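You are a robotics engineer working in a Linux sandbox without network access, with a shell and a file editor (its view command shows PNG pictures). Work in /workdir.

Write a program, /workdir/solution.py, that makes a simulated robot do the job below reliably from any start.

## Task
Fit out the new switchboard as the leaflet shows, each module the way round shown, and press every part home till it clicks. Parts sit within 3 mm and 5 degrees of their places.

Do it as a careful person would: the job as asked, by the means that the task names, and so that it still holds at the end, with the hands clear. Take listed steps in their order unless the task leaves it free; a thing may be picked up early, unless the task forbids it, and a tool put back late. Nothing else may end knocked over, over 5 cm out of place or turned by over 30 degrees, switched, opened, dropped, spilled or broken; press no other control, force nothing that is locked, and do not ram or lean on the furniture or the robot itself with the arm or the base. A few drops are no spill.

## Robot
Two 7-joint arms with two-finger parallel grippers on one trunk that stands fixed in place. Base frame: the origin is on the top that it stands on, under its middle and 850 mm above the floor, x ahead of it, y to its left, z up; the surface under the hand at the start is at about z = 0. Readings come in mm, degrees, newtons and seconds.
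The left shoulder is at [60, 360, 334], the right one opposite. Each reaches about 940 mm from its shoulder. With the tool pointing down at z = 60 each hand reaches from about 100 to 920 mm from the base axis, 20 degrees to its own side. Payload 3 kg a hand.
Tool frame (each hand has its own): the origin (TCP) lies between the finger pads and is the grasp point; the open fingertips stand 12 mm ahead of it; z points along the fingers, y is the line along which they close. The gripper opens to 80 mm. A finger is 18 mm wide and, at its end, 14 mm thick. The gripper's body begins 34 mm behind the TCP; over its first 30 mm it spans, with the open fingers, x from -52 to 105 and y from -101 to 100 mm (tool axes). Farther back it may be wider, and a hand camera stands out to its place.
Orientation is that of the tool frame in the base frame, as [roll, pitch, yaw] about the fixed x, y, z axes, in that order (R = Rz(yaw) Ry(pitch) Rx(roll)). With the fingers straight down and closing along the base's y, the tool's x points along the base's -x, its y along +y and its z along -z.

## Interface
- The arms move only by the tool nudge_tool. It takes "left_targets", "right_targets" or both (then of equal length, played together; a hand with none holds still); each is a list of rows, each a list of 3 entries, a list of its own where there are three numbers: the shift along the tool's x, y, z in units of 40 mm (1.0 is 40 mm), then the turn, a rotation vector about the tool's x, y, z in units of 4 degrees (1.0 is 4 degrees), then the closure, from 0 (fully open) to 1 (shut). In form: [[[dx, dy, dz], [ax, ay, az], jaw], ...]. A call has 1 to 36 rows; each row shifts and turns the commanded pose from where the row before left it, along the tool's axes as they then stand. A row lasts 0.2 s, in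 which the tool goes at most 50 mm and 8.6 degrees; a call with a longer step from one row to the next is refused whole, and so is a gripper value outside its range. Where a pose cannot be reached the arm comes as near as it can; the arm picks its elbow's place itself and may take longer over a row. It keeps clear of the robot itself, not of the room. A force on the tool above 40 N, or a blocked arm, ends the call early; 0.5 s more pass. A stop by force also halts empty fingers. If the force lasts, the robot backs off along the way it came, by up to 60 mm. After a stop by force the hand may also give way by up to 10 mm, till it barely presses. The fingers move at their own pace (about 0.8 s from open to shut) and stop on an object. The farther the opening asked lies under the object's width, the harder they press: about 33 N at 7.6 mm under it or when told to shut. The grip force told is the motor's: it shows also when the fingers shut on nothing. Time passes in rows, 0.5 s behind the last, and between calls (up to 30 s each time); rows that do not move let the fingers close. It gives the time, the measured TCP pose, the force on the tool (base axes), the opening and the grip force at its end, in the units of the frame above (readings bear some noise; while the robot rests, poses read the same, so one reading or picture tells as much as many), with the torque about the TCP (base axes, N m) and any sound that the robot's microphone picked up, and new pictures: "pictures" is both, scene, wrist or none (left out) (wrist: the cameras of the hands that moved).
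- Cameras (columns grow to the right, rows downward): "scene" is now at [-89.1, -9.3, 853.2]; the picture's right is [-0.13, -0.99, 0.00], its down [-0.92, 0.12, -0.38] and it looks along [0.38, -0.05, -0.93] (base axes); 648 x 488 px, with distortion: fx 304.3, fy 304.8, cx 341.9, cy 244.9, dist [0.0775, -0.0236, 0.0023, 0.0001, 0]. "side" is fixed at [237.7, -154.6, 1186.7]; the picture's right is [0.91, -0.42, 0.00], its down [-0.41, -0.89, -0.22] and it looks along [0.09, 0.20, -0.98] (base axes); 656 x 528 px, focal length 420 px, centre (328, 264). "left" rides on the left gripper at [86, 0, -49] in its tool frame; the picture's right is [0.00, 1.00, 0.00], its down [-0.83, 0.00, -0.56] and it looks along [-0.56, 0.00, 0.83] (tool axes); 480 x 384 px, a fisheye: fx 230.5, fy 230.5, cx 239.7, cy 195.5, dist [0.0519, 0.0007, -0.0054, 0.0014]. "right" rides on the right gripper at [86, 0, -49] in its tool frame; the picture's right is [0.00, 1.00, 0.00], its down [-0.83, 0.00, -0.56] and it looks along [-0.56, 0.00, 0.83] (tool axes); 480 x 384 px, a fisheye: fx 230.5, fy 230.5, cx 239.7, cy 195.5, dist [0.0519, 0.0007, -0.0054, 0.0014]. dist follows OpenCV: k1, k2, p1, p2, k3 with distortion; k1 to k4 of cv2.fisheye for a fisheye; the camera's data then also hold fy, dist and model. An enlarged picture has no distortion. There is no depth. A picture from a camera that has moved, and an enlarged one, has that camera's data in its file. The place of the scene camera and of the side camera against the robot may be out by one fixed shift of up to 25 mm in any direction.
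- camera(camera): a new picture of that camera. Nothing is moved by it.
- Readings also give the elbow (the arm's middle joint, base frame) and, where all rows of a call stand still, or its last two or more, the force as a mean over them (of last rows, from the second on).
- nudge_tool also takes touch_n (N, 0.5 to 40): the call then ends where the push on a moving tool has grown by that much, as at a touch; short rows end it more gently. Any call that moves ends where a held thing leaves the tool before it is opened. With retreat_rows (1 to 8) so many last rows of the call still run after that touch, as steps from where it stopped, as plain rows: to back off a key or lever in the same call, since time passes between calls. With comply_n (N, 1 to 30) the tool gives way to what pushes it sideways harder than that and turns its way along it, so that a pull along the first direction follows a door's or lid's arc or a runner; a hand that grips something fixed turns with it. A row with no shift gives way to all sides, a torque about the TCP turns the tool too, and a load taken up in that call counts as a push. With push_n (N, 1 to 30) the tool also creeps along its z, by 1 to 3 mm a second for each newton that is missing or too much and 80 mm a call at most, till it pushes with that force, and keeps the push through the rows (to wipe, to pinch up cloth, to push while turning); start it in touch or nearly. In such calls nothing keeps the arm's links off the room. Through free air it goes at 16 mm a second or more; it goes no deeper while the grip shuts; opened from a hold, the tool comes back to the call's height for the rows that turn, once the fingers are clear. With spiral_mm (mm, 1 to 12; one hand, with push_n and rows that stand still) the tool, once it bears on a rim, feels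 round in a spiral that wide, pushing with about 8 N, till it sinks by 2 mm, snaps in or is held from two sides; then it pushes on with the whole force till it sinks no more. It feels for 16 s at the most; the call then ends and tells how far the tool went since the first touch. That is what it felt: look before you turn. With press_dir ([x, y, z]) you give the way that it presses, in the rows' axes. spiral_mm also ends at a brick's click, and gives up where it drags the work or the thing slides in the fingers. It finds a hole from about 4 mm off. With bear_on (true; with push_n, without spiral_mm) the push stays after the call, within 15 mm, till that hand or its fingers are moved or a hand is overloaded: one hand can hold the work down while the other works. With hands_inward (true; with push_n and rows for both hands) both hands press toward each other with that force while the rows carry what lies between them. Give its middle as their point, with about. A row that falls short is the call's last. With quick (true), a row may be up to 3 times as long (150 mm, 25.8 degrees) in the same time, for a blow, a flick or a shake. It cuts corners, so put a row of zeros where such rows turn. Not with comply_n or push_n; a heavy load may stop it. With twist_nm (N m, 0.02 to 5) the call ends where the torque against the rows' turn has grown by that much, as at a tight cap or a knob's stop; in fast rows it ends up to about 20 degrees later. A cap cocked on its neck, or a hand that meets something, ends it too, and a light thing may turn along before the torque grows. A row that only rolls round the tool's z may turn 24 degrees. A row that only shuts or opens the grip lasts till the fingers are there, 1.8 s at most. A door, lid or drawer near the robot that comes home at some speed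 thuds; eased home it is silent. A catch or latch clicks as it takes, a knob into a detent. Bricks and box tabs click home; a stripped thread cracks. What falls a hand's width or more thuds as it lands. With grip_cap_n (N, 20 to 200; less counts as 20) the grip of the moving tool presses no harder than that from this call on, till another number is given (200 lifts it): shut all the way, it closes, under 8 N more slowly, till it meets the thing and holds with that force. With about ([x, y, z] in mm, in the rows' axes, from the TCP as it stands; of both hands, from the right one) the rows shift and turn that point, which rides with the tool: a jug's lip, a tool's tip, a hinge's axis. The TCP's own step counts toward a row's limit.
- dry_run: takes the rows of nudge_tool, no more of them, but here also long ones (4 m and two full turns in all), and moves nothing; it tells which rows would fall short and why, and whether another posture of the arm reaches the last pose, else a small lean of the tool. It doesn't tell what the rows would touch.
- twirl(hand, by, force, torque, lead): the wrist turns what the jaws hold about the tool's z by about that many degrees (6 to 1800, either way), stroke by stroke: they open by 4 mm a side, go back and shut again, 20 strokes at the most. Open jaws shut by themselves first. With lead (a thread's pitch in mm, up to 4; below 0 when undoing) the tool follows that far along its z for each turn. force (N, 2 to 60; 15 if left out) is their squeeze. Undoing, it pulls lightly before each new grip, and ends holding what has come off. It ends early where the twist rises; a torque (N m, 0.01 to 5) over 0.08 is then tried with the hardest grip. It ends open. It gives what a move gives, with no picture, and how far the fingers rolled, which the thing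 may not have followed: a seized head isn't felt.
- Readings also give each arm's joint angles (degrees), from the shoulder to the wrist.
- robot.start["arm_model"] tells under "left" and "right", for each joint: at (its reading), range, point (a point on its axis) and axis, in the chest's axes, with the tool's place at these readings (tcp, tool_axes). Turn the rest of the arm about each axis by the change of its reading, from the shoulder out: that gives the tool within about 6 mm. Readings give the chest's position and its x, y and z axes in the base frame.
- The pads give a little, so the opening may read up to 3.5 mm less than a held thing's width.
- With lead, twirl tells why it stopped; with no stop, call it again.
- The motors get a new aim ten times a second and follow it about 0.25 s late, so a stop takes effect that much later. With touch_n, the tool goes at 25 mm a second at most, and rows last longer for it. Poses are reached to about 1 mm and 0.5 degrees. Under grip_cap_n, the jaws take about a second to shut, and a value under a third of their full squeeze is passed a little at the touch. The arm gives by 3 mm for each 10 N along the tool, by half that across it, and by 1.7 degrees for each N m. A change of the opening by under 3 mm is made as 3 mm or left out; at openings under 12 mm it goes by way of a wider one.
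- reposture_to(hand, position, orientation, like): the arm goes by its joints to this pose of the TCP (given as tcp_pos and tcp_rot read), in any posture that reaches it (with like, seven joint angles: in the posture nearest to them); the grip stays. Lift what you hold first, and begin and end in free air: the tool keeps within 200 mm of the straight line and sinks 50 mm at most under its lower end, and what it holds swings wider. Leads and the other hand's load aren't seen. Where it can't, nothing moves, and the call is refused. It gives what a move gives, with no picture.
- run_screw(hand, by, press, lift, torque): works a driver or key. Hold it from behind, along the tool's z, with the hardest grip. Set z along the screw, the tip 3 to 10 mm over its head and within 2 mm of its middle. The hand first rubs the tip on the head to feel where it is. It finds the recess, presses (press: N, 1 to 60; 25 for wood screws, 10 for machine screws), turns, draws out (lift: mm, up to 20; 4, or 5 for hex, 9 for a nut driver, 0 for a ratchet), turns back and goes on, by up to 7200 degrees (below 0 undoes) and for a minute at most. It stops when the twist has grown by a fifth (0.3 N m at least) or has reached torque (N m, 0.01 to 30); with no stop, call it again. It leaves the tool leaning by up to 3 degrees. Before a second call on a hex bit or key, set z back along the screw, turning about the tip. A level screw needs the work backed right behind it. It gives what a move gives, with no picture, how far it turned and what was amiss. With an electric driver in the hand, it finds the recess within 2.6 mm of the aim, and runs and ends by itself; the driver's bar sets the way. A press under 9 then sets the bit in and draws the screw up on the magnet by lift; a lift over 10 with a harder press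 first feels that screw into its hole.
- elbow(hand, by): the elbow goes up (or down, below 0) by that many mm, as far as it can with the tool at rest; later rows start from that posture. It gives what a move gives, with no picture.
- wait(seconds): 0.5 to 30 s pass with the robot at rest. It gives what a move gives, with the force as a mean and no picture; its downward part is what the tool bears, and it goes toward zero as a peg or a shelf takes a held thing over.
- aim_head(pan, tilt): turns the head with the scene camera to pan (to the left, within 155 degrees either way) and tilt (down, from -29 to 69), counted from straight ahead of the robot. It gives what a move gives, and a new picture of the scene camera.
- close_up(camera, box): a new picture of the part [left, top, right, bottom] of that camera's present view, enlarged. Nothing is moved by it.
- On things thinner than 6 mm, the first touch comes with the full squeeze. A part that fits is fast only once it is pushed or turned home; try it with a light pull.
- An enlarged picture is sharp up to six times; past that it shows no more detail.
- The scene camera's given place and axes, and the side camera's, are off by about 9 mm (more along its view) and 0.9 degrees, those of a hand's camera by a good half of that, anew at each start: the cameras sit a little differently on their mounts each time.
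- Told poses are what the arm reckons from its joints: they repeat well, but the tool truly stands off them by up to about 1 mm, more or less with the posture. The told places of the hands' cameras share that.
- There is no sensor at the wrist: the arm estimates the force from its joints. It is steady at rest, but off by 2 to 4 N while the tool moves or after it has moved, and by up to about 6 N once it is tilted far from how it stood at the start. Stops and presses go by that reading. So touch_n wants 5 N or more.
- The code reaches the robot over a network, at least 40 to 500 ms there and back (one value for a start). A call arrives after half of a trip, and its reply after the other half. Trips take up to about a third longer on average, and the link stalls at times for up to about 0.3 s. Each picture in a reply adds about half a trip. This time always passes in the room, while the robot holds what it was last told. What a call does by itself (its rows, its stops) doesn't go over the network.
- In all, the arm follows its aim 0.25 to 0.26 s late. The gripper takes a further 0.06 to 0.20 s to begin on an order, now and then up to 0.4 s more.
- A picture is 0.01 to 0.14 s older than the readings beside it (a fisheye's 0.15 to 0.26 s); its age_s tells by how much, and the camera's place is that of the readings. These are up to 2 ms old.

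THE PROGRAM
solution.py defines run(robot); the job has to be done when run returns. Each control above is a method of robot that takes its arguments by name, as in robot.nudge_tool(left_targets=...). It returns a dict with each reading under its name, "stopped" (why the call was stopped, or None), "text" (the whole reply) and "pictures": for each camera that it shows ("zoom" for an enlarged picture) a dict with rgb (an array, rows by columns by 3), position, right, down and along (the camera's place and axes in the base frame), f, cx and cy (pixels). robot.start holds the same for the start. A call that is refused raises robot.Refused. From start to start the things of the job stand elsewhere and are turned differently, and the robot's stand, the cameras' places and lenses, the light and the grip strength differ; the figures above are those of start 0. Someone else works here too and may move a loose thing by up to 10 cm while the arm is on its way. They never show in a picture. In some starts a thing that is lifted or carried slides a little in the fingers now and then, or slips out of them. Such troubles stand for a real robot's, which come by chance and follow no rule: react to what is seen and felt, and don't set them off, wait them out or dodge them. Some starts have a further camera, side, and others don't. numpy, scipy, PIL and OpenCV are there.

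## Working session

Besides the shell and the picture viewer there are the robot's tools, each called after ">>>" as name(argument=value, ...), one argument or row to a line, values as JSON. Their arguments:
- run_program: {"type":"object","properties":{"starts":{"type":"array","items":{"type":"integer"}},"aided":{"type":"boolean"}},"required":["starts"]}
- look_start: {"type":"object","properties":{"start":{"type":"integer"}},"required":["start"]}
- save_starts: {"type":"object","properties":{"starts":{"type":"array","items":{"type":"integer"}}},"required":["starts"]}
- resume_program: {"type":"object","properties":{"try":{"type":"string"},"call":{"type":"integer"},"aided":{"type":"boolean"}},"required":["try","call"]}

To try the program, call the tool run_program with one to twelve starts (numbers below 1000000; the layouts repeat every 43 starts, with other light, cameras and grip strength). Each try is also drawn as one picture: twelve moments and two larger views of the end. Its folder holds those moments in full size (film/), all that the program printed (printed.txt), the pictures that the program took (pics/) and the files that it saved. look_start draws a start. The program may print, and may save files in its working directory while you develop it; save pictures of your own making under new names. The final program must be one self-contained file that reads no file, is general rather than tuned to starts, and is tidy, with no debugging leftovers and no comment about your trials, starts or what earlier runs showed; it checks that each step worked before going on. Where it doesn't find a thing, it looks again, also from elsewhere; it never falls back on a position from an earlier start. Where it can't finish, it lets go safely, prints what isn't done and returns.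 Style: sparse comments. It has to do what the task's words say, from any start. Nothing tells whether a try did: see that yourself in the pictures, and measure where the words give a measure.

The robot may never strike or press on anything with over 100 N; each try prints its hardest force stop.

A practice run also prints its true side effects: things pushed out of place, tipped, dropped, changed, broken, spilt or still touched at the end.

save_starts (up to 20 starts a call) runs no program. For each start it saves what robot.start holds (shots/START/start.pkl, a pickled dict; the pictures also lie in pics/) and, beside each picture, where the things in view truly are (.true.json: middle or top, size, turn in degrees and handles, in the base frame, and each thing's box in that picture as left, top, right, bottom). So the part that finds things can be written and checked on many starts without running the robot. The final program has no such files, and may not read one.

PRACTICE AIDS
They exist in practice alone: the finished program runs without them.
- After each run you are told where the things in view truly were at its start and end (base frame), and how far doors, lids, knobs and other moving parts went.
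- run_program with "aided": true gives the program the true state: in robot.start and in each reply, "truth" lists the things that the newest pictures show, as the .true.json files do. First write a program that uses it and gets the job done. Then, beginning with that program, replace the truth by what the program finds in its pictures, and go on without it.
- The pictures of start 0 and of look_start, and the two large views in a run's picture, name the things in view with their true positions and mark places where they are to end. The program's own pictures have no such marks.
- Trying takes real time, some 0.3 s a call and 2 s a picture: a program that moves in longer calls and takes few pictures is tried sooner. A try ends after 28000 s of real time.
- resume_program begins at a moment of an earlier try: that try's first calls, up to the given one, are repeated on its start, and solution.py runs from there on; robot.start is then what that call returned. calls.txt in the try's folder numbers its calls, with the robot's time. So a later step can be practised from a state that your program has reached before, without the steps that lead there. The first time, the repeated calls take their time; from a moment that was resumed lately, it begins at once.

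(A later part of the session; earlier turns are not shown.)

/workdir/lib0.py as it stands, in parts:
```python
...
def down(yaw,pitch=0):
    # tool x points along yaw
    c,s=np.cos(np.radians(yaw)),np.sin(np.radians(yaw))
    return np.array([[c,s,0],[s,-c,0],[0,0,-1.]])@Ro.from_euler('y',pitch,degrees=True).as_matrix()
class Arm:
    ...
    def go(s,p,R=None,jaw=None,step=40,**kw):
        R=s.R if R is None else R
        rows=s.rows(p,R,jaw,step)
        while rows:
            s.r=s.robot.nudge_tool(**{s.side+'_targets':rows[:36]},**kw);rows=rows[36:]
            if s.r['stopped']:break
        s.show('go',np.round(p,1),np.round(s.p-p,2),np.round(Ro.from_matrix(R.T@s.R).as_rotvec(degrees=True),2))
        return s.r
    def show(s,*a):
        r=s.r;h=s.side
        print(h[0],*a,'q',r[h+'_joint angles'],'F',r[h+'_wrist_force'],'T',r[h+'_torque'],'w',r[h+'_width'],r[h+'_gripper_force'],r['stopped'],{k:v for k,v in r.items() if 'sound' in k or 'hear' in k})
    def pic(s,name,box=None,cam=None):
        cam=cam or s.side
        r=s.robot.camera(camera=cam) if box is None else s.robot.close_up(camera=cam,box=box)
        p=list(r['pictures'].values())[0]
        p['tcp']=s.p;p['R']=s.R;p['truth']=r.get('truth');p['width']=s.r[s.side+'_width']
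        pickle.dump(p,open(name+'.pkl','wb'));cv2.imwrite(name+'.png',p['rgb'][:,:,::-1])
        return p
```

View /workdir/runs/004_start1/film.png

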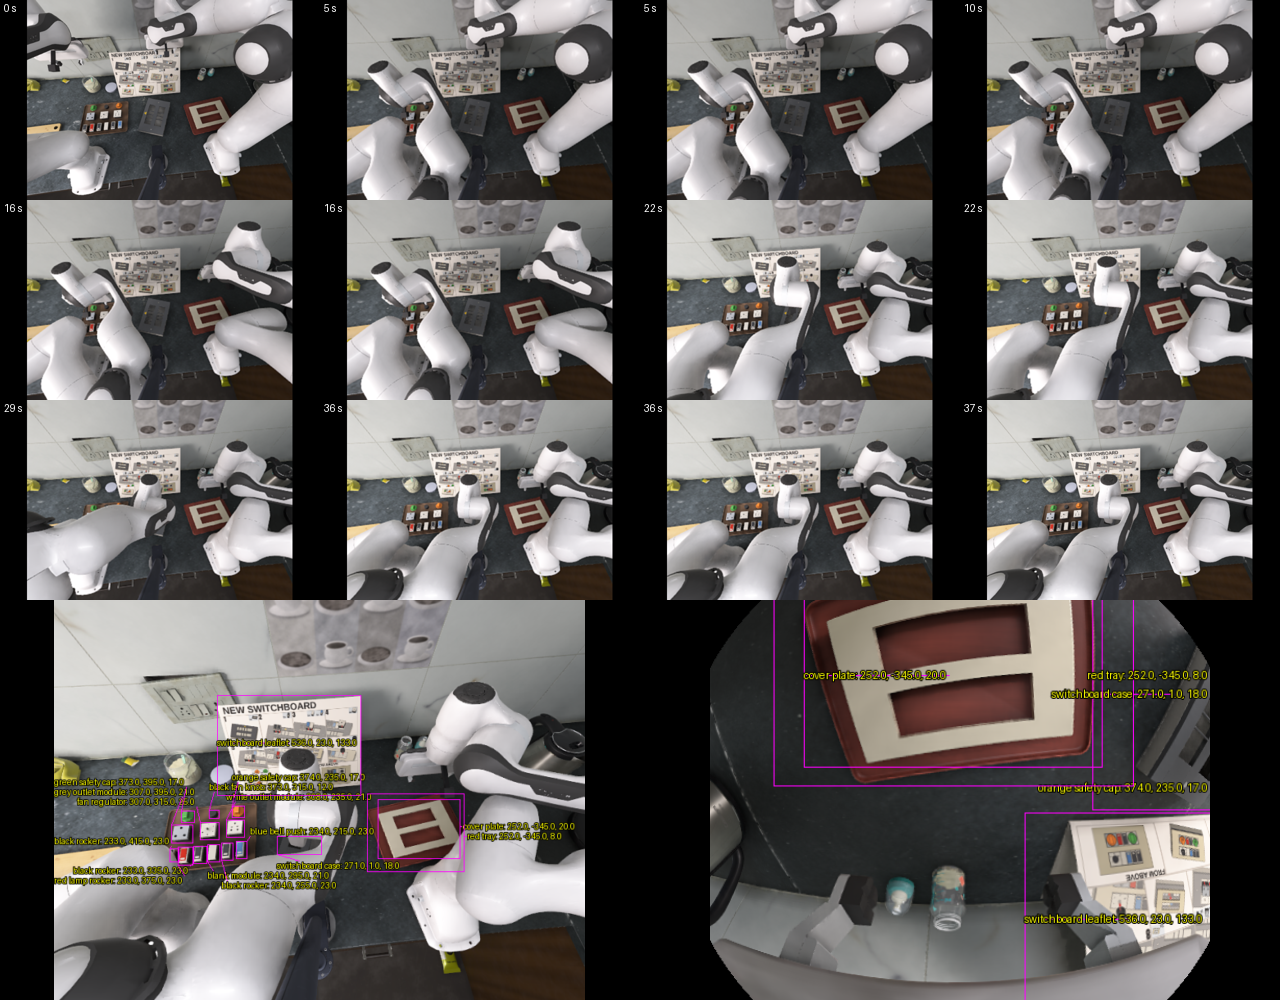

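```bash
cd /workdir; cat > mont.py <<'EOF'
import cv2,sys,numpy as np,glob
def mont(files,cols,out='/workdir/v/a.png',size=None,label=True):
    ims=[cv2.imread(f) if isinstance(f,str) else f for f in files]
    h=size or max(i.shape[0] for i in ims);w=size or max(i.shape[1] for i in ims)
    rows=(len(ims)+cols-1)//cols;M=np.zeros((rows*h,cols*w,3),np.uint8)
    for k,i in enumerate(ims):
        if size:
            s=size/max(i.shape[:2]);i=cv2.resize(i,None,fx=s,fy=s,interpolation=cv2.INTER_AREA if s<1 else cv2.INTER_CUBIC)[:h,:w]
        if label and isinstance(files[k],str): i=i.copy();cv2.putText(i,files[k].split('/')[-1][:-4],(3,14),0,.45,(0,255,255),1)
        M[k//cols*h:k//cols*h+i.shape[0],k%cols*w:k%cols*w+i.shape[1]]=i
    cv2.imwrite(out,M)
if __name__=='__main__':
    d=sys.argv[1];cols=int(sys.argv[2]);size=int(sys.argv[3]) or None
    mont([f for n in sys.argv[4:] for f in sorted(glob.glob(f'{d}/{n}.png'))],cols,size=size)
EOF
python3 mont.py runs/004_start1 3 0 t1 t3 t4 k2 k3 k5
```

```text
(no output)
```

View /workdir/v/a.png

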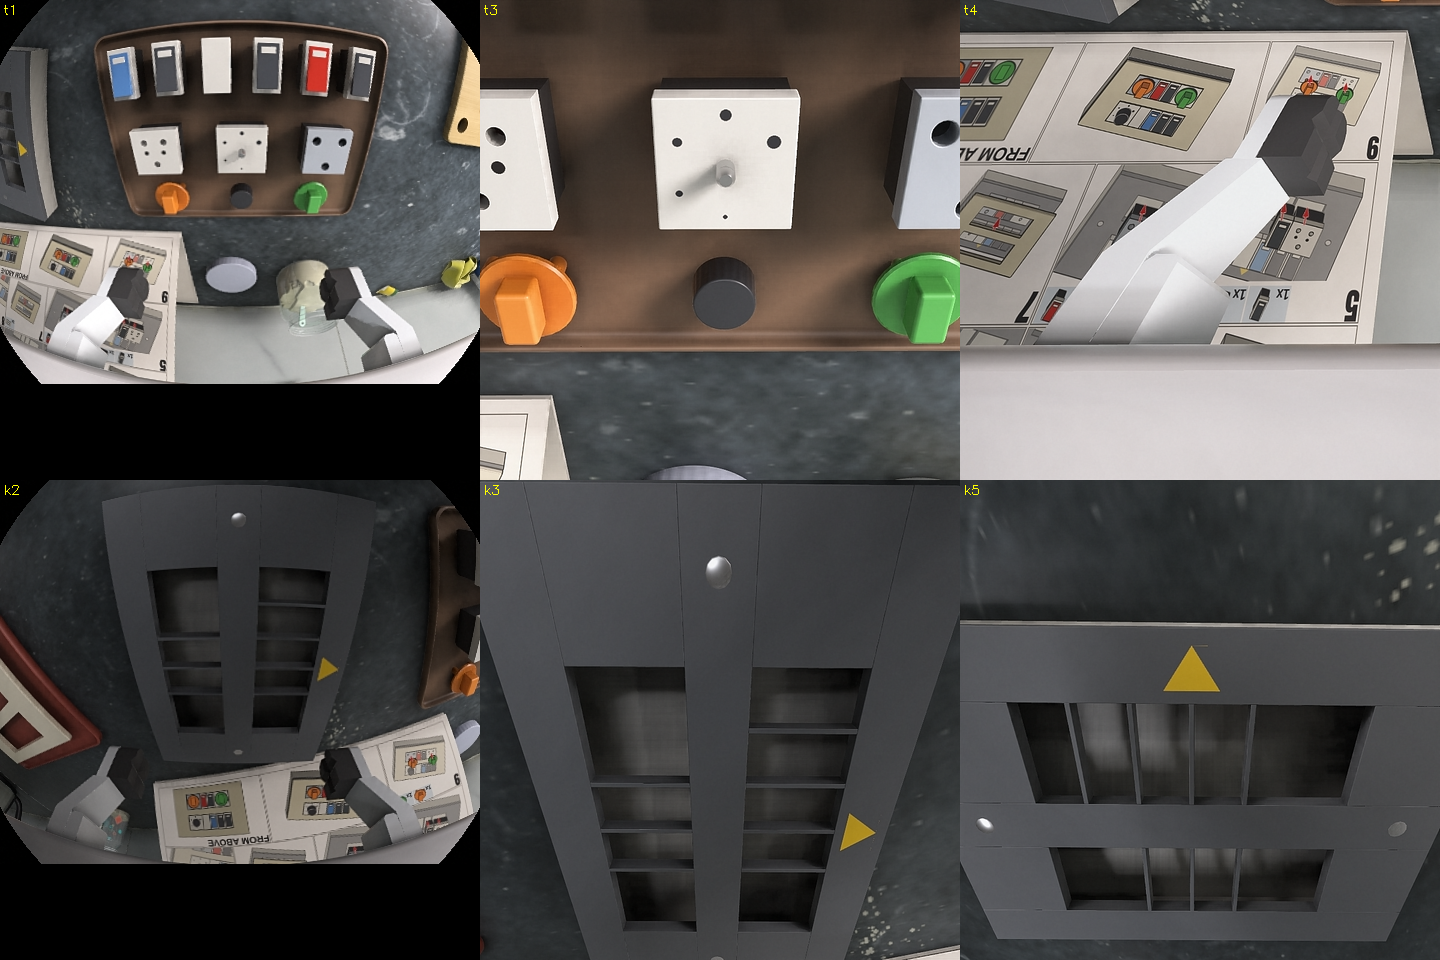

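```bash
cd /workdir; cat > e1.py <<'EOF'
import time,re
def verdict(t):
    if 'fall short' not in t: return 'OK'
    if 'another posture' in t: return 'alt'
    m=re.search(r'turned by (\[.*?\])',t)
    return 'no'+(m.group(1).replace('.0','').replace(' ','') if m else '')
def run(robot):
    L=Arm(robot,'left');Rr=Arm(robot,'right')
    Rr.go([400,-450,330],down(180))
    def test(A,p,R):
        p=np.array(p,float);u=p+[0,0,100]
        r=robot.dry_run(**{A.side+'_targets':A.rows(u,R,step=300,turn=30)+A.rows(p,R,p0=u,R0=R,step=50)})
        return r['text']
    t0=time.time()
    for x in (224,239):
      for y in (255,295,335,375,415,465):
        print('L',x,y,[(yaw,pt,verdict(test(L,[x,y,40],down(yaw,pt)))) for yaw,pt in ((0,0),(0,-10),(180,0),(180,15),(180,25),(90,0),(-90,0))])
    print(time.time()-t0)
    L.go([350,700,400],down(200))
    Rr.go([330,0,250],down(180));Rr.go([330,200,200],down(90))
    for x in (224,239):
      for y in (255,295,335,375,415,465):
        print('R',x,y,[(yaw,pt,verdict(test(Rr,[x,y,40],down(yaw,pt)))) for yaw,pt in ((90,0),(90,10),(90,20),(-90,0),(0,0),(180,0))])
    print(test(Rr,[224,365,40],down(90)))
    print(test(Rr,[239,465,40],down(90)))
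    Rr.pic('s0',cam='scene');Rr.pic('s1',cam='side')
    Rr.go([330,200,200],down(180))
    Rr.pic('s2',[150,120,330,280],cam='scene')
    print(down(90,20))
EOF
cat lib0.py e1.py > solution.py
```

```text
(no output)
```

>>> run_program(
  starts=[2],
)

```text
start 2: the program ran to its end; ended at 96 s after 166 calls; force stops 0; side effects: none; picture: runs/005_start2/film.png
truly, at the start (base frame, mm): switchboard case middle [219.0, 32.0, 18.0], turned -115.0 degrees; black rocker middle [239.0, 385.0, 23.0], turned -90.0 degrees; black rocker middle [239.0, 465.0, 23.0], turned -90.0 degrees; blue bell push middle [239.0, 265.0, 23.0], turned -90.0 degrees; blank module middle [239.0, 345.0, 21.0], turned -90.0 degrees; fan regulator middle [313.0, 365.0, 25.0], turned -90.0 degrees; white outlet module middle [313.0, 285.0, 21.0], turned -90.0 degrees; black rocker middle [239.0, 305.0, 23.0], turned -90.0 degrees; red lamp rocker middle [239.0, 425.0, 23.0], turned -90.0 degrees; grey outlet module middle [313.0, 445.0, 21.0], turned -90.0 degrees; black fan knob middle [379.0, 365.0, 12.0], turned -90.0 degrees; green safety cap middle [379.0, 445.0, 17.0], turned -90.0 degrees; cover plate middle [250.0, -337.0, 20.0], turned -96.0 degrees; orange safety cap middle [379.0, 285.0, 17.0], turned -90.0 degrees; ceiling light switch middle [638.0, 424.0, 265.0], turned to 7.0 degrees (shut -7.0, open 7.0); sink light switch middle [638.0, 400.0, 268.0], turned to -7.0 degrees (shut -7.0, open 7.0)
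truly, at the end (base frame, mm): switchboard case middle [219.0, 32.0, 18.0], turned -115.0 degrees; black rocker middle [239.0, 385.0, 23.0], turned -90.0 degrees; black rocker middle [239.0, 465.0, 23.0], turned -90.0 degrees; blue bell push middle [239.0, 265.0, 23.0], turned -90.0 degrees; blank module middle [239.0, 345.0, 21.0], turned -90.0 degrees; fan regulator middle [313.0, 365.0, 25.0], turned -90.0 degrees; white outlet module middle [313.0, 285.0, 21.0], turned -90.0 degrees; black rocker middle [239.0, 305.0, 23.0], turned -90.0 degrees; red lamp rocker middle [239.0, 425.0, 23.0], turned -90.0 degrees; grey outlet module middle [313.0, 445.0, 21.0], turned -90.0 degrees; black fan knob middle [379.0, 365.0, 12.0], turned -90.0 degrees; green safety cap middle [379.0, 445.0, 17.0], turned -90.0 degrees; cover plate middle [250.0, -337.0, 20.0], turned -96.0 degrees; orange safety cap middle [379.0, 285.0, 17.0], turned -90.0 degrees; brown tray middle [305.0, 365.0, 6.0], turned -90.0 degrees; jar lid middle [533.0, 330.0, 7.0], turned -89.0 degrees
truly, parts that move: ceiling light switch turns from -7 (shut) to 7 (open) degrees: 7 at the start, 7 to 7 on the way, 7 at the end; sink light switch turns from -7 (shut) to 7 (open) degrees: -7 at the start, -7 to -7 on the way, -7 at the end; kettle lid turns from 0 (shut) to 80 (open) degrees: -0 at the start, -0 to -0 on the way, -0 at the end
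.9, -23.2] F [-2.0, -0.4, 0.9] T [0.0, -0.33, -0.05] w 80.0 0.1 None {}
r go [330   0 250] [-0.4 -0.6 -1. ] [ 0.1  0.  -0. ] q [34.2, -10.7, 18.9, 143.4, 4.7, 46.9, 49.6] F [0.3, 0.2, -1.6] T [0.05, 0.08, 0.17] w 80.0 0.1 None {}
r go [330 200 200] [ 1.4 -4.   0.9] [-0.  -0.2 -1.3] q [126.2, 54.5, -76.2, 106.6, 57.4, 69.5, 118.9] F [-0.1, 0.3, -0.2] T [-0.13, -0.03, 0.08] w 80.0 0.1 None {}
R 224 255 [(90, 0, 'alt'), (90, 10, 'alt'), (90, 20, 'alt'), (-90, 0, 'alt'), (0, 0, 'alt'), (180, 0, 'alt')]
R 224 295 [(90, 0, 'no[0,30,0]'), (90, 10, 'no[0,30,5]'), (90, 20, 'no[11,10,4]'), (-90, 0, 'no[0,30,0]'), (0, 0, 'alt'), (180, 0, 'no[0,30,0]')]
R 224 335 [(90, 0, 'no'), (90, 10, 'no'), (90, 20, 'no[0,28,10]'), (-90, 0, 'no'), (0, 0, 'alt'), (180, 0, 'no[0,30,0]')]
R 224 375 [(90, 0, 'no'), (90, 10, 'no'), (90, 20, 'no'), (-90, 0, 'no'), (0, 0, 'no[15,0,0]'), (180, 0, 'no')]
R 224 415 [(90, 0, 'no'), (90, 10, 'no'), (90, 20, 'no'), (-90, 0, 'no'), (0, 0, 'no[15,0,0]'), (180, 0, 'no')]
R 224 465 [(90, 0, 'no'), (90, 10, 'no'), (90, 20, 'no'), (-90, 0, 'no'), (0, 0, 'no'), (180, 0, 'no')]
R 239 255 [(90, 0, 'alt'), (90, 10, 'alt'), (90, 20, 'alt'), (-90, 0, 'alt'), (0, 0, 'alt'), (180, 0, 'alt')]
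R 239 295 [(90, 0, 'no[0,15,0]'), (90, 10, 'no[0,30,5]'), (90, 20, 'no[0,14,5]'), (-90, 0, 'no[0,15,0]'), (0, 0, 'alt'), (180, 0, 'no[0,15,0]')]
R 239 335 [(90, 0, 'no[21,21,0]'), (90, 10, 'no[0,30,5]'), (90, 20, 'no[0,28,10]'), (-90, 0, 'no[21,21,0]'), (0, 0, 'alt'), (180, 0, 'no[21,21,0]')]
R 239 375 [(90, 0, 'no'), (90, 10, 'no'), (90, 20, 'no[0,28,10]'), (-90, 0, 'no'), (0, 0, 'alt'), (180, 0, 'no[21,21,0]')]
R 239 415 [(90, 0, 'no'), (90, 10, 'no'), (90, 20, 'no'), (-90, 0, 'no'), (0, 0, 'no[30,0,0]'), (180, 0, 'no')]
R 239 465 [(90, 0, 'no'), (90, 10, 'no'), (90, 20, 'no'), (-90, 0, 'no'), (0, 0, 'no'), (180, 0, 'no')]
right hand would fall short: row 1, 2, 3 (row 1: the arm would meet the robot's body; short by 208.0 mm and 1.0 degrees; no clear posture reaches the last pose from here)
right hand would fall short: row 1, 2, 3 (row 1: the arm would meet the robot's body; short by 291.0 mm and 1.0 degrees; no clear posture reaches the last pose from here)
r go [330 200 200] [-1.5  0.4 -0.7] [-0.1 -0.1 -0.2] q [121.4, 43.2, -66.1, 107.6, 45.6, 60.8, 36.2] F [0.1, -0.7, 0.3] T [0.06, -0.02, 0.03] w 80.0 0.0 None {}
[[ 5.75395780e-17  1.00000000e+00  2.09426937e-17]
 [ 9.39692621e-01 -6.12323400e-17  3.42020143e-01]
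 [ 3.42020143e-01  0.00000000e+00 -9.39692621e-01]]
```

```bash
cd /workdir; cat runs/005*/printed.txt | cut -c1-400
```

```text
r go [ 400 -450  330] [-0.8  0.6 -0.5] [-0.1 -0.  -0. ] q [9.5, -38.3, -22.4, 152.4, -15.1, 64.6, -1.8] F [-0.4, 0.1, -0.1] T [0.03, 0.01, 0.01] w 80.0 0.1 None {}
L 224 255 [(0, 0, 'alt'), (0, -10, 'alt'), (180, 0, 'alt'), (180, 15, 'alt'), (180, 25, 'OK'), (90, 0, 'alt'), (-90, 0, 'alt')]
L 224 295 [(0, 0, 'alt'), (0, -10, 'alt'), (180, 0, 'no[0,30,0]'), (180, 15, 'no[0,15,0]'), (180, 25, 'OK'), (90, 0, 'no[0,30,0]'), (-90, 0, 'no[0,30,0]')]
L 224 335 [(0, 0, 'alt'), (0, -10, 'alt'), (180, 0, 'no[0,30,0]'), (180, 15, 'no[0,15,0]'), (180, 25, 'no[-10,11,4]'), (90, 0, 'no'), (-90, 0, 'no')]
L 224 375 [(0, 0, 'alt'), (0, -10, 'alt'), (180, 0, 'no'), (180, 15, 'no[-20,21,5]'), (180, 25, 'no[-10,11,4]'), (90, 0, 'no'), (-90, 0, 'no')]
L 224 415 [(0, 0, 'alt'), (0, -10, 'alt'), (180, 0, 'no[-30,0,0]'), (180, 15, 'no[-14,0,4]'), (180, 25, 'alt'), (90, 0, 'no[0,30,0]'), (-90, 0, 'no[-21,21,0]')]
L 224 465 [(0, 0, 'alt'), (0, -10, 'alt'), (180, 0, 'alt'), (180, 15, 'alt'), (180, 25, 'OK'), (90, 0, 'alt'), (-90, 0, 'alt')]
L 239 255 [(0, 0, 'alt'), (0, -10, 'alt'), (180, 0, 'alt'), (180, 15, 'OK'), (180, 25, 'OK'), (90, 0, 'alt'), (-90, 0, 'alt')]
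L 239 295 [(0, 0, 'alt'), (0, -10, 'alt'), (180, 0, 'no[0,15,0]'), (180, 15, 'alt'), (180, 25, 'OK'), (90, 0, 'no[0,15,0]'), (-90, 0, 'no[0,15,0]')]
L 239 335 [(0, 0, 'alt'), (0, -10, 'alt'), (180, 0, 'no[-21,21,0]'), (180, 15, 'no[-10,11,3]'), (180, 25, 'OK'), (90, 0, 'no[0,30,0]'), (-90, 0, 'no[0,30,0]')]
L 239 375 [(0, 0, 'alt'), (0, -10, 'alt'), (180, 0, 'no[-21,21,0]'), (180, 15, 'no[-10,11,3]'), (180, 25, 'OK'), (90, 0, 'no[0,30,0]'), (-90, 0, 'no[-21,21,0]')]
L 239 415 [(0, 0, 'alt'), (0, -10, 'alt'), (180, 0, 'no[-11,11,0]'), (180, 15, 'alt'), (180, 25, 'OK'), (90, 0, 'no[0,15,0]'), (-90, 0, 'no[-11,11,0]')]
L 239 465 [(0, 0, 'alt'), (0, -10, 'alt'), (180, 0, 'alt'), (180, 15, 'OK'), (180, 25, 'OK'), (90, 0, 'alt'), (-90, 0, 'alt')]
43.93145823478699
l go [350 700 400] [-0.2  0.  -0.1] [-0.   0.1  0.1] q [-26.7, -21.3, -20.2, 129.5, -7.6, 70.9, -23.2] F [-2.0, -0.4, 0.9] T [0.0, -0.33, -0.05] w 80.0 0.1 None {}
r go [330   0 250] [-0.4 -0.6 -1. ] [ 0.1  0.  -0. ] q [34.2, -10.7, 18.9, 143.4, 4.7, 46.9, 49.6] F [0.3, 0.2, -1.6] T [0.05, 0.08, 0.17] w 80.0 0.1 None {}
r go [330 200 200] [ 1.4 -4.   0.9] [-0.  -0.2 -1.3] q [126.2, 54.5, -76.2, 106.6, 57.4, 69.5, 118.9] F [-0.1, 0.3, -0.2] T [-0.13, -0.03, 0.08] w 80.0 0.1 None {}
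R 224 255 [(90, 0, 'alt'), (90, 10, 'alt'), (90, 20, 'alt'), (-90, 0, 'alt'), (0, 0, 'alt'), (180, 0, 'alt')]
R 224 295 [(90, 0, 'no[0,30,0]'), (90, 10, 'no[0,30,5]'), (90, 20, 'no[11,10,4]'), (-90, 0, 'no[0,30,0]'), (0, 0, 'alt'), (180, 0, 'no[0,30,0]')]
R 224 335 [(90, 0, 'no'), (90, 10, 'no'), (90, 20, 'no[0,28,10]'), (-90, 0, 'no'), (0, 0, 'alt'), (180, 0, 'no[0,30,0]')]
R 224 375 [(90, 0, 'no'), (90, 10, 'no'), (90, 20, 'no'), (-90, 0, 'no'), (0, 0, 'no[15,0,0]'), (180, 0, 'no')]
R 224 415 [(90, 0, 'no'), (90, 10, 'no'), (90, 20, 'no'), (-90, 0, 'no'), (0, 0, 'no[15,0,0]'), (180, 0, 'no')]
R 224 465 [(90, 0, 'no'), (90, 10, 'no'), (90, 20, 'no'), (-90, 0, 'no'), (0, 0, 'no'), (180, 0, 'no')]
R 239 255 [(90, 0, 'alt'), (90, 10, 'alt'), (90, 20, 'alt'), (-90, 0, 'alt'), (0, 0, 'alt'), (180, 0, 'alt')]
R 239 295 [(90, 0, 'no[0,15,0]'), (90, 10, 'no[0,30,5]'), (90, 20, 'no[0,14,5]'), (-90, 0, 'no[0,15,0]'), (0, 0, 'alt'), (180, 0, 'no[0,15,0]')]
R 239 335 [(90, 0, 'no[21,21,0]'), (90, 10, 'no[0,30,5]'), (90, 20, 'no[0,28,10]'), (-90, 0, 'no[21,21,0]'), (0, 0, 'alt'), (180, 0, 'no[21,21,0]')]
R 239 375 [(90, 0, 'no'), (90, 10, 'no'), (90, 20, 'no[0,28,10]'), (-90, 0, 'no'), (0, 0, 'alt'), (180, 0, 'no[21,21,0]')]
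R 239 415 [(90, 0, 'no'), (90, 10, 'no'), (90, 20, 'no'), (-90, 0, 'no'), (0, 0, 'no[30,0,0]'), (180, 0, 'no')]
R 239 465 [(90, 0, 'no'), (90, 10, 'no'), (90, 20, 'no'), (-90, 0, 'no'), (0, 0, 'no'), (180, 0, 'no')]
right hand would fall short: row 1, 2, 3 (row 1: the arm would meet the robot's body; short by 208.0 mm and 1.0 degrees; no clear posture reaches the last pose from here)
right hand would fall short: row 1, 2, 3 (row 1: the arm would meet the robot's body; short by 291.0 mm and 1.0 degrees; no clear posture reaches the last pose from here)
r go [330 200 200] [-1.5  0.4 -0.7] [-0.1 -0.1 -0.2] q [121.4, 43.2, -66.1, 107.6, 45.6, 60.8, 36.2] F [0.1, -0.7, 0.3] T [0.06, -0.02, 0.03] w 80.0 0.0 None {}
[[ 5.75395780e-17  1.00000000e+00  2.09426937e-17]
 [ 9.39692621e-01 -6.12323400e-17  3.42020143e-01]
 [ 3.42020143e-01  0.00000000e+00 -9.39692621e-01]]
```

```bash
cd /workdir; cat > kin.py <<'EOF'
import numpy as np
from scipy.spatial.transform import Rotation as Ro
from scipy.optimize import least_squares
class Kin:
    def __init__(s,start,side):
        m=start['arm_model'][side];o=np.array(start['chest position']);A=np.array(start['chest axes']).T
        s.q0=np.array(m['at']);s.lim=np.array(m['range'])
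        s.pt=o+np.array(m['point'])@A.T;s.ax=np.array(m['axis'])@A.T;s.ax/=np.linalg.norm(s.ax,axis=1)[:,None]
        s.tcp=o+A@m['tcp'];s.R0=Ro.from_matrix(A@np.array(m['tool_axes']).T).as_matrix()
    def fk(s,q):
        Rs=Ro.from_rotvec(s.ax*np.radians(q-s.q0)[:,None]).as_matrix()
        R=np.eye(3);t=np.zeros(3);P=[];W=[]
        for i in range(7):
            P.append(R@s.pt[i]+t);W.append(R@s.ax[i])
            t=t+R@(s.pt[i]-Rs[i]@s.pt[i]);R=R@Rs[i]
        return R@s.tcp+t,R@s.R0,np.array(P),np.array(W)
    def err(s,q,p,R):
        pp,RR,P,W=s.fk(q)
        return np.r_[p-pp,200*Ro.from_matrix(R@RR.T).as_rotvec()],P
    def ik(s,p,R,q,phi):
        # phi: heading from wrist to tool axis
        def f(q):
            e,P=s.err(q,p,R);d=P[6]-P[5];a=np.degrees(np.arctan2(d[1],d[0]))
            return np.r_[e,((a-phi+180)%360-180)]
        r=least_squares(f,np.clip(q,s.lim[:,0]+.1,s.lim[:,1]-.1),bounds=s.lim.T)
        return r.x,np.linalg.norm(r.fun)
EOF
python3 -c "
from kin import *;from lib0 import *
np.set_printoptions(precision=0,suppress=True,linewidth=200)
st=pickle.load(open('shots/2/start.pkl','rb'));K=Kin(st,'left')
print(K.fk(np.array([-26.7, -21.3, -20.2, 129.5, -7.6, 70.9, -23.2]))[:2])
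for p in ([239,360,40],[239,360,160],[313,360,40],[379,360,40],[239,200,40]):
  p=np.array(p,float);print(p)
  for sg in (1,-1):
    q=np.array([0,20,0,165,sg*160,5,0.])
    for phi in (160,140,120,100,80,60,40,20):
        q1,e=K.ik(p,down(0),q,sg*phi+np.degrees(np.arctan2(p[1]-360,p[0]-60)))
        if e<1:q=q1
        print('  ',sg*phi,q1,round(e,1),K.fk(q1)[2][3])
"
```

```text
(array([350., 700., 400.]), array([[-1., -0., -0.],
       [-0.,  1., -0.],
       [ 0., -0., -1.]]))
[239. 360.  40.]
   160 [ -1.  13.   7. 163. 164.  -5.  22.] 2.3 [211. 352. 623.]
   140 [  4.  12.   8. 164. 152.  -4.  40.] 0.0 [206. 337. 625.]
   120 [ 11.  11.   8. 167. 138.  -2.  60.] 0.0 [197. 323. 628.]
   100 [ 29.  10.  -5. 171. 124.   1.  80.] 0.0 [180. 300. 632.]
   80 [ 66.  11. -36. 174. 113.   7.  97.] 4.5 [156. 263. 631.]
   60 [ 80.  16. -45. 174. 108.  11. 107.] 19.5 [143. 231. 623.]
   40 [ 95.  24. -55. 174. 105.  19. 115.] 35.0 [113. 185. 605.]
   20 [105.  32. -60. 174. 106.  27. 119.] 51.1 [ 78. 146. 580.]
   -160 [   1.   13.   -8.  163. -164.   -5.  -22.] 2.4 [211. 368. 623.]
   -140 [  -4.   12.   -8.  164. -152.   -4.  -40.] 0.0 [206. 382. 625.]
   -120 [ -11.   11.   -8.  167. -138.   -2.  -60.] 0.0 [197. 397. 628.]
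   -100 [ -29.   10.    5.  171. -124.    1.  -80.] 0.0 [180. 419. 632.]
   -80 [ -66.   11.   36.  174. -113.    7.  -97.] 4.4 [156. 456. 631.]
   -60 [ -80.   16.   45.  174. -108.   11. -107.] 19.5 [143. 488. 623.]
   -40 [ -95.   23.   55.  174. -105.   19. -115.] 35.0 [114. 533. 605.]
   -20 [  39.   31.  -59.  174.  -76.  -30. -124.] 50.7 [261. 289. 582.]
[239. 360. 160.]
   160 [ 37. -17. -30. 165. 164. -31.  22.] 1.7 [ 68. 406. 657.]
   140 [ 57. -22. -44. 167. 151. -33.  40.] 0.6 [ 73. 445. 649.]
   120 [ 63. -25. -46. 169. 143. -33.  52.] 10.5 [ 75. 461. 644.]
   100 [ 68. -28. -46. 172. 136. -33.  64.] 21.1 [ 78. 472. 640.]
   80 [ 72. -29. -46. 174. 130. -33.  73.] 32.5 [ 85. 475. 639.]
   60 [ 76. -27. -48. 174. 127. -33.  78.] 46.5 [ 97. 468. 640.]
   40 [ 81. -26. -50. 174. 125. -33.  83.] 61.9 [107. 462. 641.]
   20 [ 85. -25. -52. 174. 122. -33.  88.] 78.1 [117. 454. 641.]
   -160 [ -37.  -17.   31.  165. -164.  -31.  -22.] 1.8 [ 68. 313. 657.]
   -140 [ -57.  -22.   44.  167. -151.  -33.  -40.] 0.5 [ 73. 275. 649.]
   -120 [ -63.  -25.   46.  169. -143.  -33.  -52.] 10.4 [ 76. 259. 644.]
   -100 [ -68.  -28.   46.  172. -136.  -33.  -64.] 21.0 [ 78. 248. 640.]
   -80 [ -72.  -29.   46.  174. -130.  -33.  -73.] 32.4 [ 85. 245. 639.]
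   -60 [ -76.  -28.   48.  174. -127.  -33.  -78.] 46.4 [ 97. 251. 640.]
   -40 [ -81.  -26.   50.  174. -125.  -33.  -83.] 61.9 [107. 258. 641.]
   -20 [ -85.  -25.   52.  174. -122.  -33.  -88.] 78.0 [117. 265. 641.]
[313. 360.  40.]
   160 [ -5.  19.  10. 150. 164. -12.  20.] 0.0 [240. 362. 606.]
   140 [-11.  19.  20. 152. 148. -12.  40.] 0.0 [238. 365. 608.]
   120 [-18.  19.  31. 155. 131. -13.  60.] 0.0 [235. 371. 610.]
   100 [-27.  20.  43. 159. 113. -14.  80.] 0.0 [232. 385. 611.]
   80 [-52.  33.  65. 164.  90. -30.  99.] 1.7 [243. 471. 580.]
   60 [ 37.  11. -16. 169.  82.   3. 119.] 0.9 [183. 296. 630.]
   40 [-26.  14.  43. 171.  75.  -9. 119.] 19.2 [204. 368. 627.]
   20 [-44.  18.  57. 172.  70. -15. 119.] 37.4 [211. 408. 620.]
   -160 [   5.   19.  -10.  150. -164.  -12.  -20.] 0.0 [240. 358. 606.]
   -140 [  11.   19.  -20.  152. -148.  -12.  -40.] 0.0 [238. 355. 608.]
   -120 [  18.   19.  -31.  155. -131.  -13.  -60.] 0.0 [235. 349. 610.]
   -100 [  27.   20.  -43.  159. -113.  -14.  -80.] 0.0 [232. 335. 611.]
   -80 [ 52.  33. -65. 164. -90. -30. -99.] 1.6 [243. 247. 580.]
   -60 [ -35.   11.   14.  169.  -81.    3. -120.] 0.0 [184. 421. 630.]
   -40 [   8.    9.  -24.  174.  -55.   -5. -140.] 0.0 [189. 375. 633.]
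   -20 [  -3.    9.   -9.  174.  -39.   -2. -153.] 13.4 [190. 379. 633.]
[379. 360.  40.]
   160 [ -9.  25.  13. 138. 162. -19.  20.] 0.0 [268. 374. 586.]
   140 [-19.  26.  27. 140. 144. -20.  40.] 0.0 [267. 391. 585.]
   120 [-31.  29.  42. 144. 125. -24.  60.] 0.0 [266. 420. 580.]
   100 [-47.  38.  59. 148. 104. -33.  78.] 2.2 [268. 478. 557.]
   80 [-48.  38.  60. 152.  95. -33.  89.] 13.5 [265. 479. 559.]
   60 [ 89.  42. -67. 159.  90.  38. 119.] 4.7 [140. 127. 549.]
   40 [ 74.  25. -55. 160.  83.  21. 119.] 19.2 [174. 207. 599.]
   20 [ 39.  15. -24. 161.  75.   7. 119.] 37.4 [200. 288. 620.]
   -160 [   9.   25.  -13.  138. -162.  -19.  -20.] 0.0 [268. 346. 586.]
   -140 [  19.   26.  -27.  140. -144.  -20.  -40.] 0.0 [267. 329. 585.]
   -120 [  31.   29.  -42.  144. -125.  -24.  -60.] 0.0 [266. 300. 580.]
   -100 [  47.   38.  -59.  148. -105.  -33.  -78.] 2.2 [268. 242. 557.]
   -80 [ 48.  38. -60. 152. -95. -33. -89.] 13.4 [265. 241. 559.]
   -60 [ -92.   46.   69.  159.  -90.   42. -122.] 1.6 [128. 611. 531.]
   -40 [ -37.   14.   23.  164.  -55.    7. -140.] 0.0 [198. 424. 623.]
   -20 [ -13.   11.    5.  167.  -28.    2. -160.] 0.0 [201. 384. 628.]
[239. 200.  40.]
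   160 [ 37.  18.  10. 152. 164. -11.  62.] 0.3 [191. 243. 610.]
   140 [ 33.  18.  19. 154. 148. -11.  82.] 0.0 [189. 245. 611.]
   120 [ 28.  17.  28. 157. 132. -11. 102.] 0.0 [187. 249. 614.]
   100 [ 25.  17.  34. 161. 118. -10. 119.] 2.6 [182. 253. 617.]
   80 [ 41.  14.  19. 162. 119.  -6. 119.] 20.8 [156. 240. 622.]
   60 [ 63.  13.  -2. 164. 120.  -1. 119.] 39.0 [129. 228. 625.]
   40 [ 86.  13. -23. 165. 121.   4. 119.] 57.2 [101. 217. 625.]
   20 [106.  15. -40. 166. 122.   9. 119.] 75.4 [ 73. 208. 623.]
   -160 [  46.   18.  -10.  152. -164.  -11.   21.] 0.3 [190. 243. 610.]
   -140 [  51.   18.  -19.  154. -148.  -11.    2.] 0.0 [188. 245. 611.]
   -120 [  56.   17.  -28.  157. -132.  -11.  -18.] 0.0 [184. 246. 614.]
   -100 [  62.   17.  -37.  162. -115.  -11.  -38.] 0.0 [177. 246. 617.]
   -80 [ 78.  20. -53. 166. -95. -16. -58.] 0.0 [157. 223. 614.]
   -60 [ 49.  11. -27. 171. -79.  -5. -78.] 0.0 [174. 285. 631.]
   -40 [ 51.  10. -27. 174. -62.  -5. -94.] 6.8 [169. 283. 632.]
   -20 [  38.   10.  -11.  174.  -47.   -2. -106.] 21.1 [175. 290. 632.]
```

```bash
cd /workdir; cat >> lib0.py <<'EOF'
    def post(s,p,R,like,phi):
        K=Kin(s.robot.start,s.side);p=np.array(p,float);sh=K.pt[0]
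        q,e=K.ik(p,R,np.array(like,float),phi+np.degrees(np.arctan2(p[1]-sh[1],p[0]-sh[0])))
        t=s.r['time']
        s.r=s.robot.reposture_to(hand=s.side,position=p.tolist(),orientation=Ro.from_matrix(R).as_euler('xyz',degrees=True).tolist(),like=q.tolist())
        s.show('post',p,np.round(s.p-p,2),np.round(q),round(e,1),'dt',round(s.r['time']-t,1))
    def zoomat(s,name,X,half=40):
        # crop about the base point X
        Rt=s.R;c=s.p+Rt@[86,0,-49];A=Rt@np.array([[0,1,0],[-.826,0,-.563],[-.563,0,.826]]).T
        v=A.T@(np.array(X)-c);th=np.arctan2(np.hypot(v[0],v[1]),v[2]);u=230.5*th*(1+.0519*th*th)*v[:2]/np.hypot(v[0],v[1])+[239.7,195.5]
        u=np.clip(u,half,[480-half,384-half])
        return s.pic(name,[int(u[0]-half),int(u[1]-half),int(u[0]+half),int(u[1]+half)])
EOF
cat > e1.py <<'EOF'
def run(robot):
    L=Arm(robot,'left')
    L.post([330,300,110],down(0),[0,15,0,150,-150,-20,-30],-150)
    for k in range(3):
        L.r=robot.nudge_tool(left_targets=[[[0,0,0],[0,0,0],0]]);print(L.p,L.r['left_tcp_rot'])
    for k in range(4):
        L.r=robot.nudge_tool(left_targets=[[[0,0.005,0],[0,0,0],0]]);print(L.p,L.r['left_tcp_rot'])
    for k in range(3):
        L.go([330,300,110],down(0))
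    P=dict(blue=(234,215,37),blk=(234,255,37),blank=(234,295,37),red=(233,375,37),wo=(308,235,37),fan=(307,315,37),go=(307,395,37),oc=(374,235,15),knob=(373,315,15),gc=(373,395,15))
    for n,X in P.items():
        L.go([X[0]-(20 if X[0]>350 else 0),X[1],75],down(0))
        L.zoomat('a_'+n,X,65)
    L.go([300,375,75],down(0));L.pic('a_all')
    L.go([233,415,75],down(0));L.pic('a_all2')
    L.go([233,415,75],down(0),jaw=1-30/80);L.go([233,415,75],down(0));L.go([233,415,75],down(0))
    L.pic('f30',[170,220,310,360])
    L.go([233,415,41],down(0),step=10,touch_n=8)
    L.pic('f31',[170,220,310,360]);L.pic('s1',[150,120,330,280],cam='scene')
    L.go([233,415,41],down(0),jaw=1);print(L.r['text'])
    L.pic('g0',[170,220,310,360])
    L.go([233,415,100],down(0),step=20)
    L.pic('g1',[160,160,320,320]);L.pic('g2')
    L.go([300,315,120],down(0))
    L.post([300,50,150],down(72),[0,15,0,130,0,50,0],0)
    L.pic('g3',[160,160,320,320]);L.pic('g4')
    print(L.r['text'])
EOF
cat kin.py lib0.py e1.py > solution.py
```

```text
(no output)
```

>>> run_program(
  starts=[1],
  aided=true,
)

```text
start 1: the program crashed; ended at 49 s after 49 calls; force stops 1, the hardest at 44 N; side effects: sb rocker is still touched; picture: runs/006_start1/film.png
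truly, at the start (base frame, mm): switchboard case middle [271.0, 1.0, 18.0], turned -18.0 degrees; black rocker middle [233.0, 335.0, 23.0], turned -90.0 degrees; black rocker middle [233.0, 415.0, 23.0], turned -90.0 degrees; blue bell push middle [234.0, 215.0, 23.0], turned -90.0 degrees; blank module middle [234.0, 295.0, 21.0], turned -90.0 degrees; fan regulator middle [307.0, 315.0, 25.0], turned -90.0 degrees; white outlet module middle [308.0, 235.0, 21.0], turned -90.0 degrees; black rocker middle [234.0, 255.0, 23.0], turned -90.0 degrees; red lamp rocker middle [233.0, 375.0, 23.0], turned -90.0 degrees; grey outlet module middle [307.0, 395.0, 21.0], turned -90.0 degrees; black fan knob middle [373.0, 315.0, 12.0], turned -90.0 degrees; green safety cap middle [373.0, 395.0, 17.0], turned -90.0 degrees; cover plate middle [252.0, -345.0, 20.0], turned -82.0 degrees; orange safety cap middle [374.0, 235.0, 17.0], turned -90.0 degrees; sink light switch middle [638.0, 350.0, 268.0], turned to -7.0 degrees (shut -7.0, open 7.0); ceiling light switch middle [638.0, 374.0, 265.0], turned to 7.0 degrees (shut -7.0, open 7.0)
truly, at the end (base frame, mm): switchboard case middle [271.0, 1.0, 18.0], turned -18.0 degrees; black rocker middle [233.0, 335.0, 23.0], turned -90.0 degrees; black rocker middle [300.0, 315.0, 95.0], turned -90.0 degrees; blue bell push middle [234.0, 215.0, 23.0], turned -90.0 degrees; blank module middle [234.0, 295.0, 21.0], turned -90.0 degrees; fan regulator middle [308.0, 315.0, 25.0], turned -90.0 degrees; white outlet module middle [308.0, 235.0, 21.0], turned -90.0 degrees; black rocker middle [234.0, 255.0, 23.0], turned -90.0 degrees; red lamp rocker middle [233.0, 375.0, 23.0], turned -90.0 degrees; grey outlet module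 middle [307.0, 395.0, 21.0], turned -90.0 degrees; black fan knob middle [374.0, 315.0, 12.0], turned -90.0 degrees; green safety cap middle [373.0, 395.0, 17.0], turned -90.0 degrees; cover plate middle [252.0, -345.0, 20.0], turned -82.0 degrees; orange safety cap middle [374.0, 235.0, 17.0], turned -90.0 degrees; brown tray middle [300.0, 315.0, 6.0], turned -90.0 degrees; switchboard leaflet middle [536.0, 23.0, 133.0], turned -90.0 degrees
truly, parts that move: sink light switch turns from -7 (shut) to 7 (open) degrees: -7 at the start, -7 to -7 on the way, -7 at the end; ceiling light switch turns from -7 (shut) to 7 (open) degrees: 7 at the start, 7 to 7 on the way, 7 at the end
-4.8, -78.4] F [1.0, -0.2, 2.0] T [0.16, 0.27, 0.07] w 20.7 38.9 stopped in row 1 (left hand): the force on the tool passed its limit at 44 N (the readings are from after the stop); the commanded pose is now the measured one {}
time: 43.1
left_tcp_pos: [232.9, 416.1, 47.8]
left_tcp_rot: [179.6, -0.2, 0.1]
left_wrist_force: [1.0, -0.2, 2.0]
left_torque: [0.16, 0.27, 0.07]
left_width: 20.7
left_gripper_force: 38.9
left_joint angles: [-19.4, 9.8, -17.0, 167.2, -137.6, -4.8, -78.4]
left_elbow: [176.1, 426.1, 631.9]
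right_tcp_pos: [552.9, -91.4, 281.4]
right_tcp_rot: [-180.0, 0.0, 180.0]
right_wrist_force: [0.0, -0.5, -0.4]
right_torque: [-0.03, 0.02, -0.13]
right_width: 80.0
right_gripper_force: 0.1
right_joint angles: [23.9, 5.3, 4.8, 119.7, -0.6, 54.9, 29.0]
right_elbow: [158.9, -309.0, 640.9]
left joints allow a turn about the tool's z of: [30.0, -70.0]
chest position: [0.0, 0.0, 334.0]
chest axes: [[1.0, -0.0001, 0.0], [0.0001, 1.0, 0.0], [0.0, 0.0, 1.0]]
head pan, tilt: [-5.7, 61.7]
stops so far: 1, the hardest at 44 N
stopped in row 1 (left hand): the force on the tool passed its limit at 44 N (the readings are from after the stop); the commanded pose is now the measured one
l go [233 415 100] [  0.4   0.8 -11.2] [-0.1  0.1 -0.2] q [42.7, 4.0, -67.0, 164.1, -164.8, -14.7, -38.7] F [0.7, 1.0, -0.7] T [-0.16, 0.21, -0.1] w 20.7 39.0 None {}
l go [300 315 120] [-0.9 -0.1  0.2] [-0.1 -0.4  0.2] q [84.8, 14.9, -84.6, 155.6, -146.0, -27.5, -30.9] F [0.9, 0.6, -0.8] T [-0.34, 0.13, 0.0] w 20.7 38.9 None {}
Traceback (most recent call last):
  File "solution.py", line 103, in run
    L.post([300,50,150],down(72),[0,15,0,130,0,50,0],0)
    ~~~~~~^^^^^^^^^^^^^^^^^^^^^^^^^^^^^^^^^^^^^^^^^^^^^
  File "solution.py", line 71, in post
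    s.r=s.robot.reposture_to(hand=s.side,position=p.tolist(),orientation=Ro.from_matrix(R).as_euler('xyz',degrees=True).tolist(),like=q.tolist())
        ~~~~~~~~~~~~~~~~~~~~^^^^^^^^^^^^^^^^^^^^^^^^^^^^^^^^^^^^^^^^^^^^^^^^^^^^^^^^^^^^^^^^^^^^^^^^^^^^^^^^^^^^^^^^^^^^^^^^^^^^^^^^^^^^^^^^^^^^^
Refused: it found no way there; nothing moved
```

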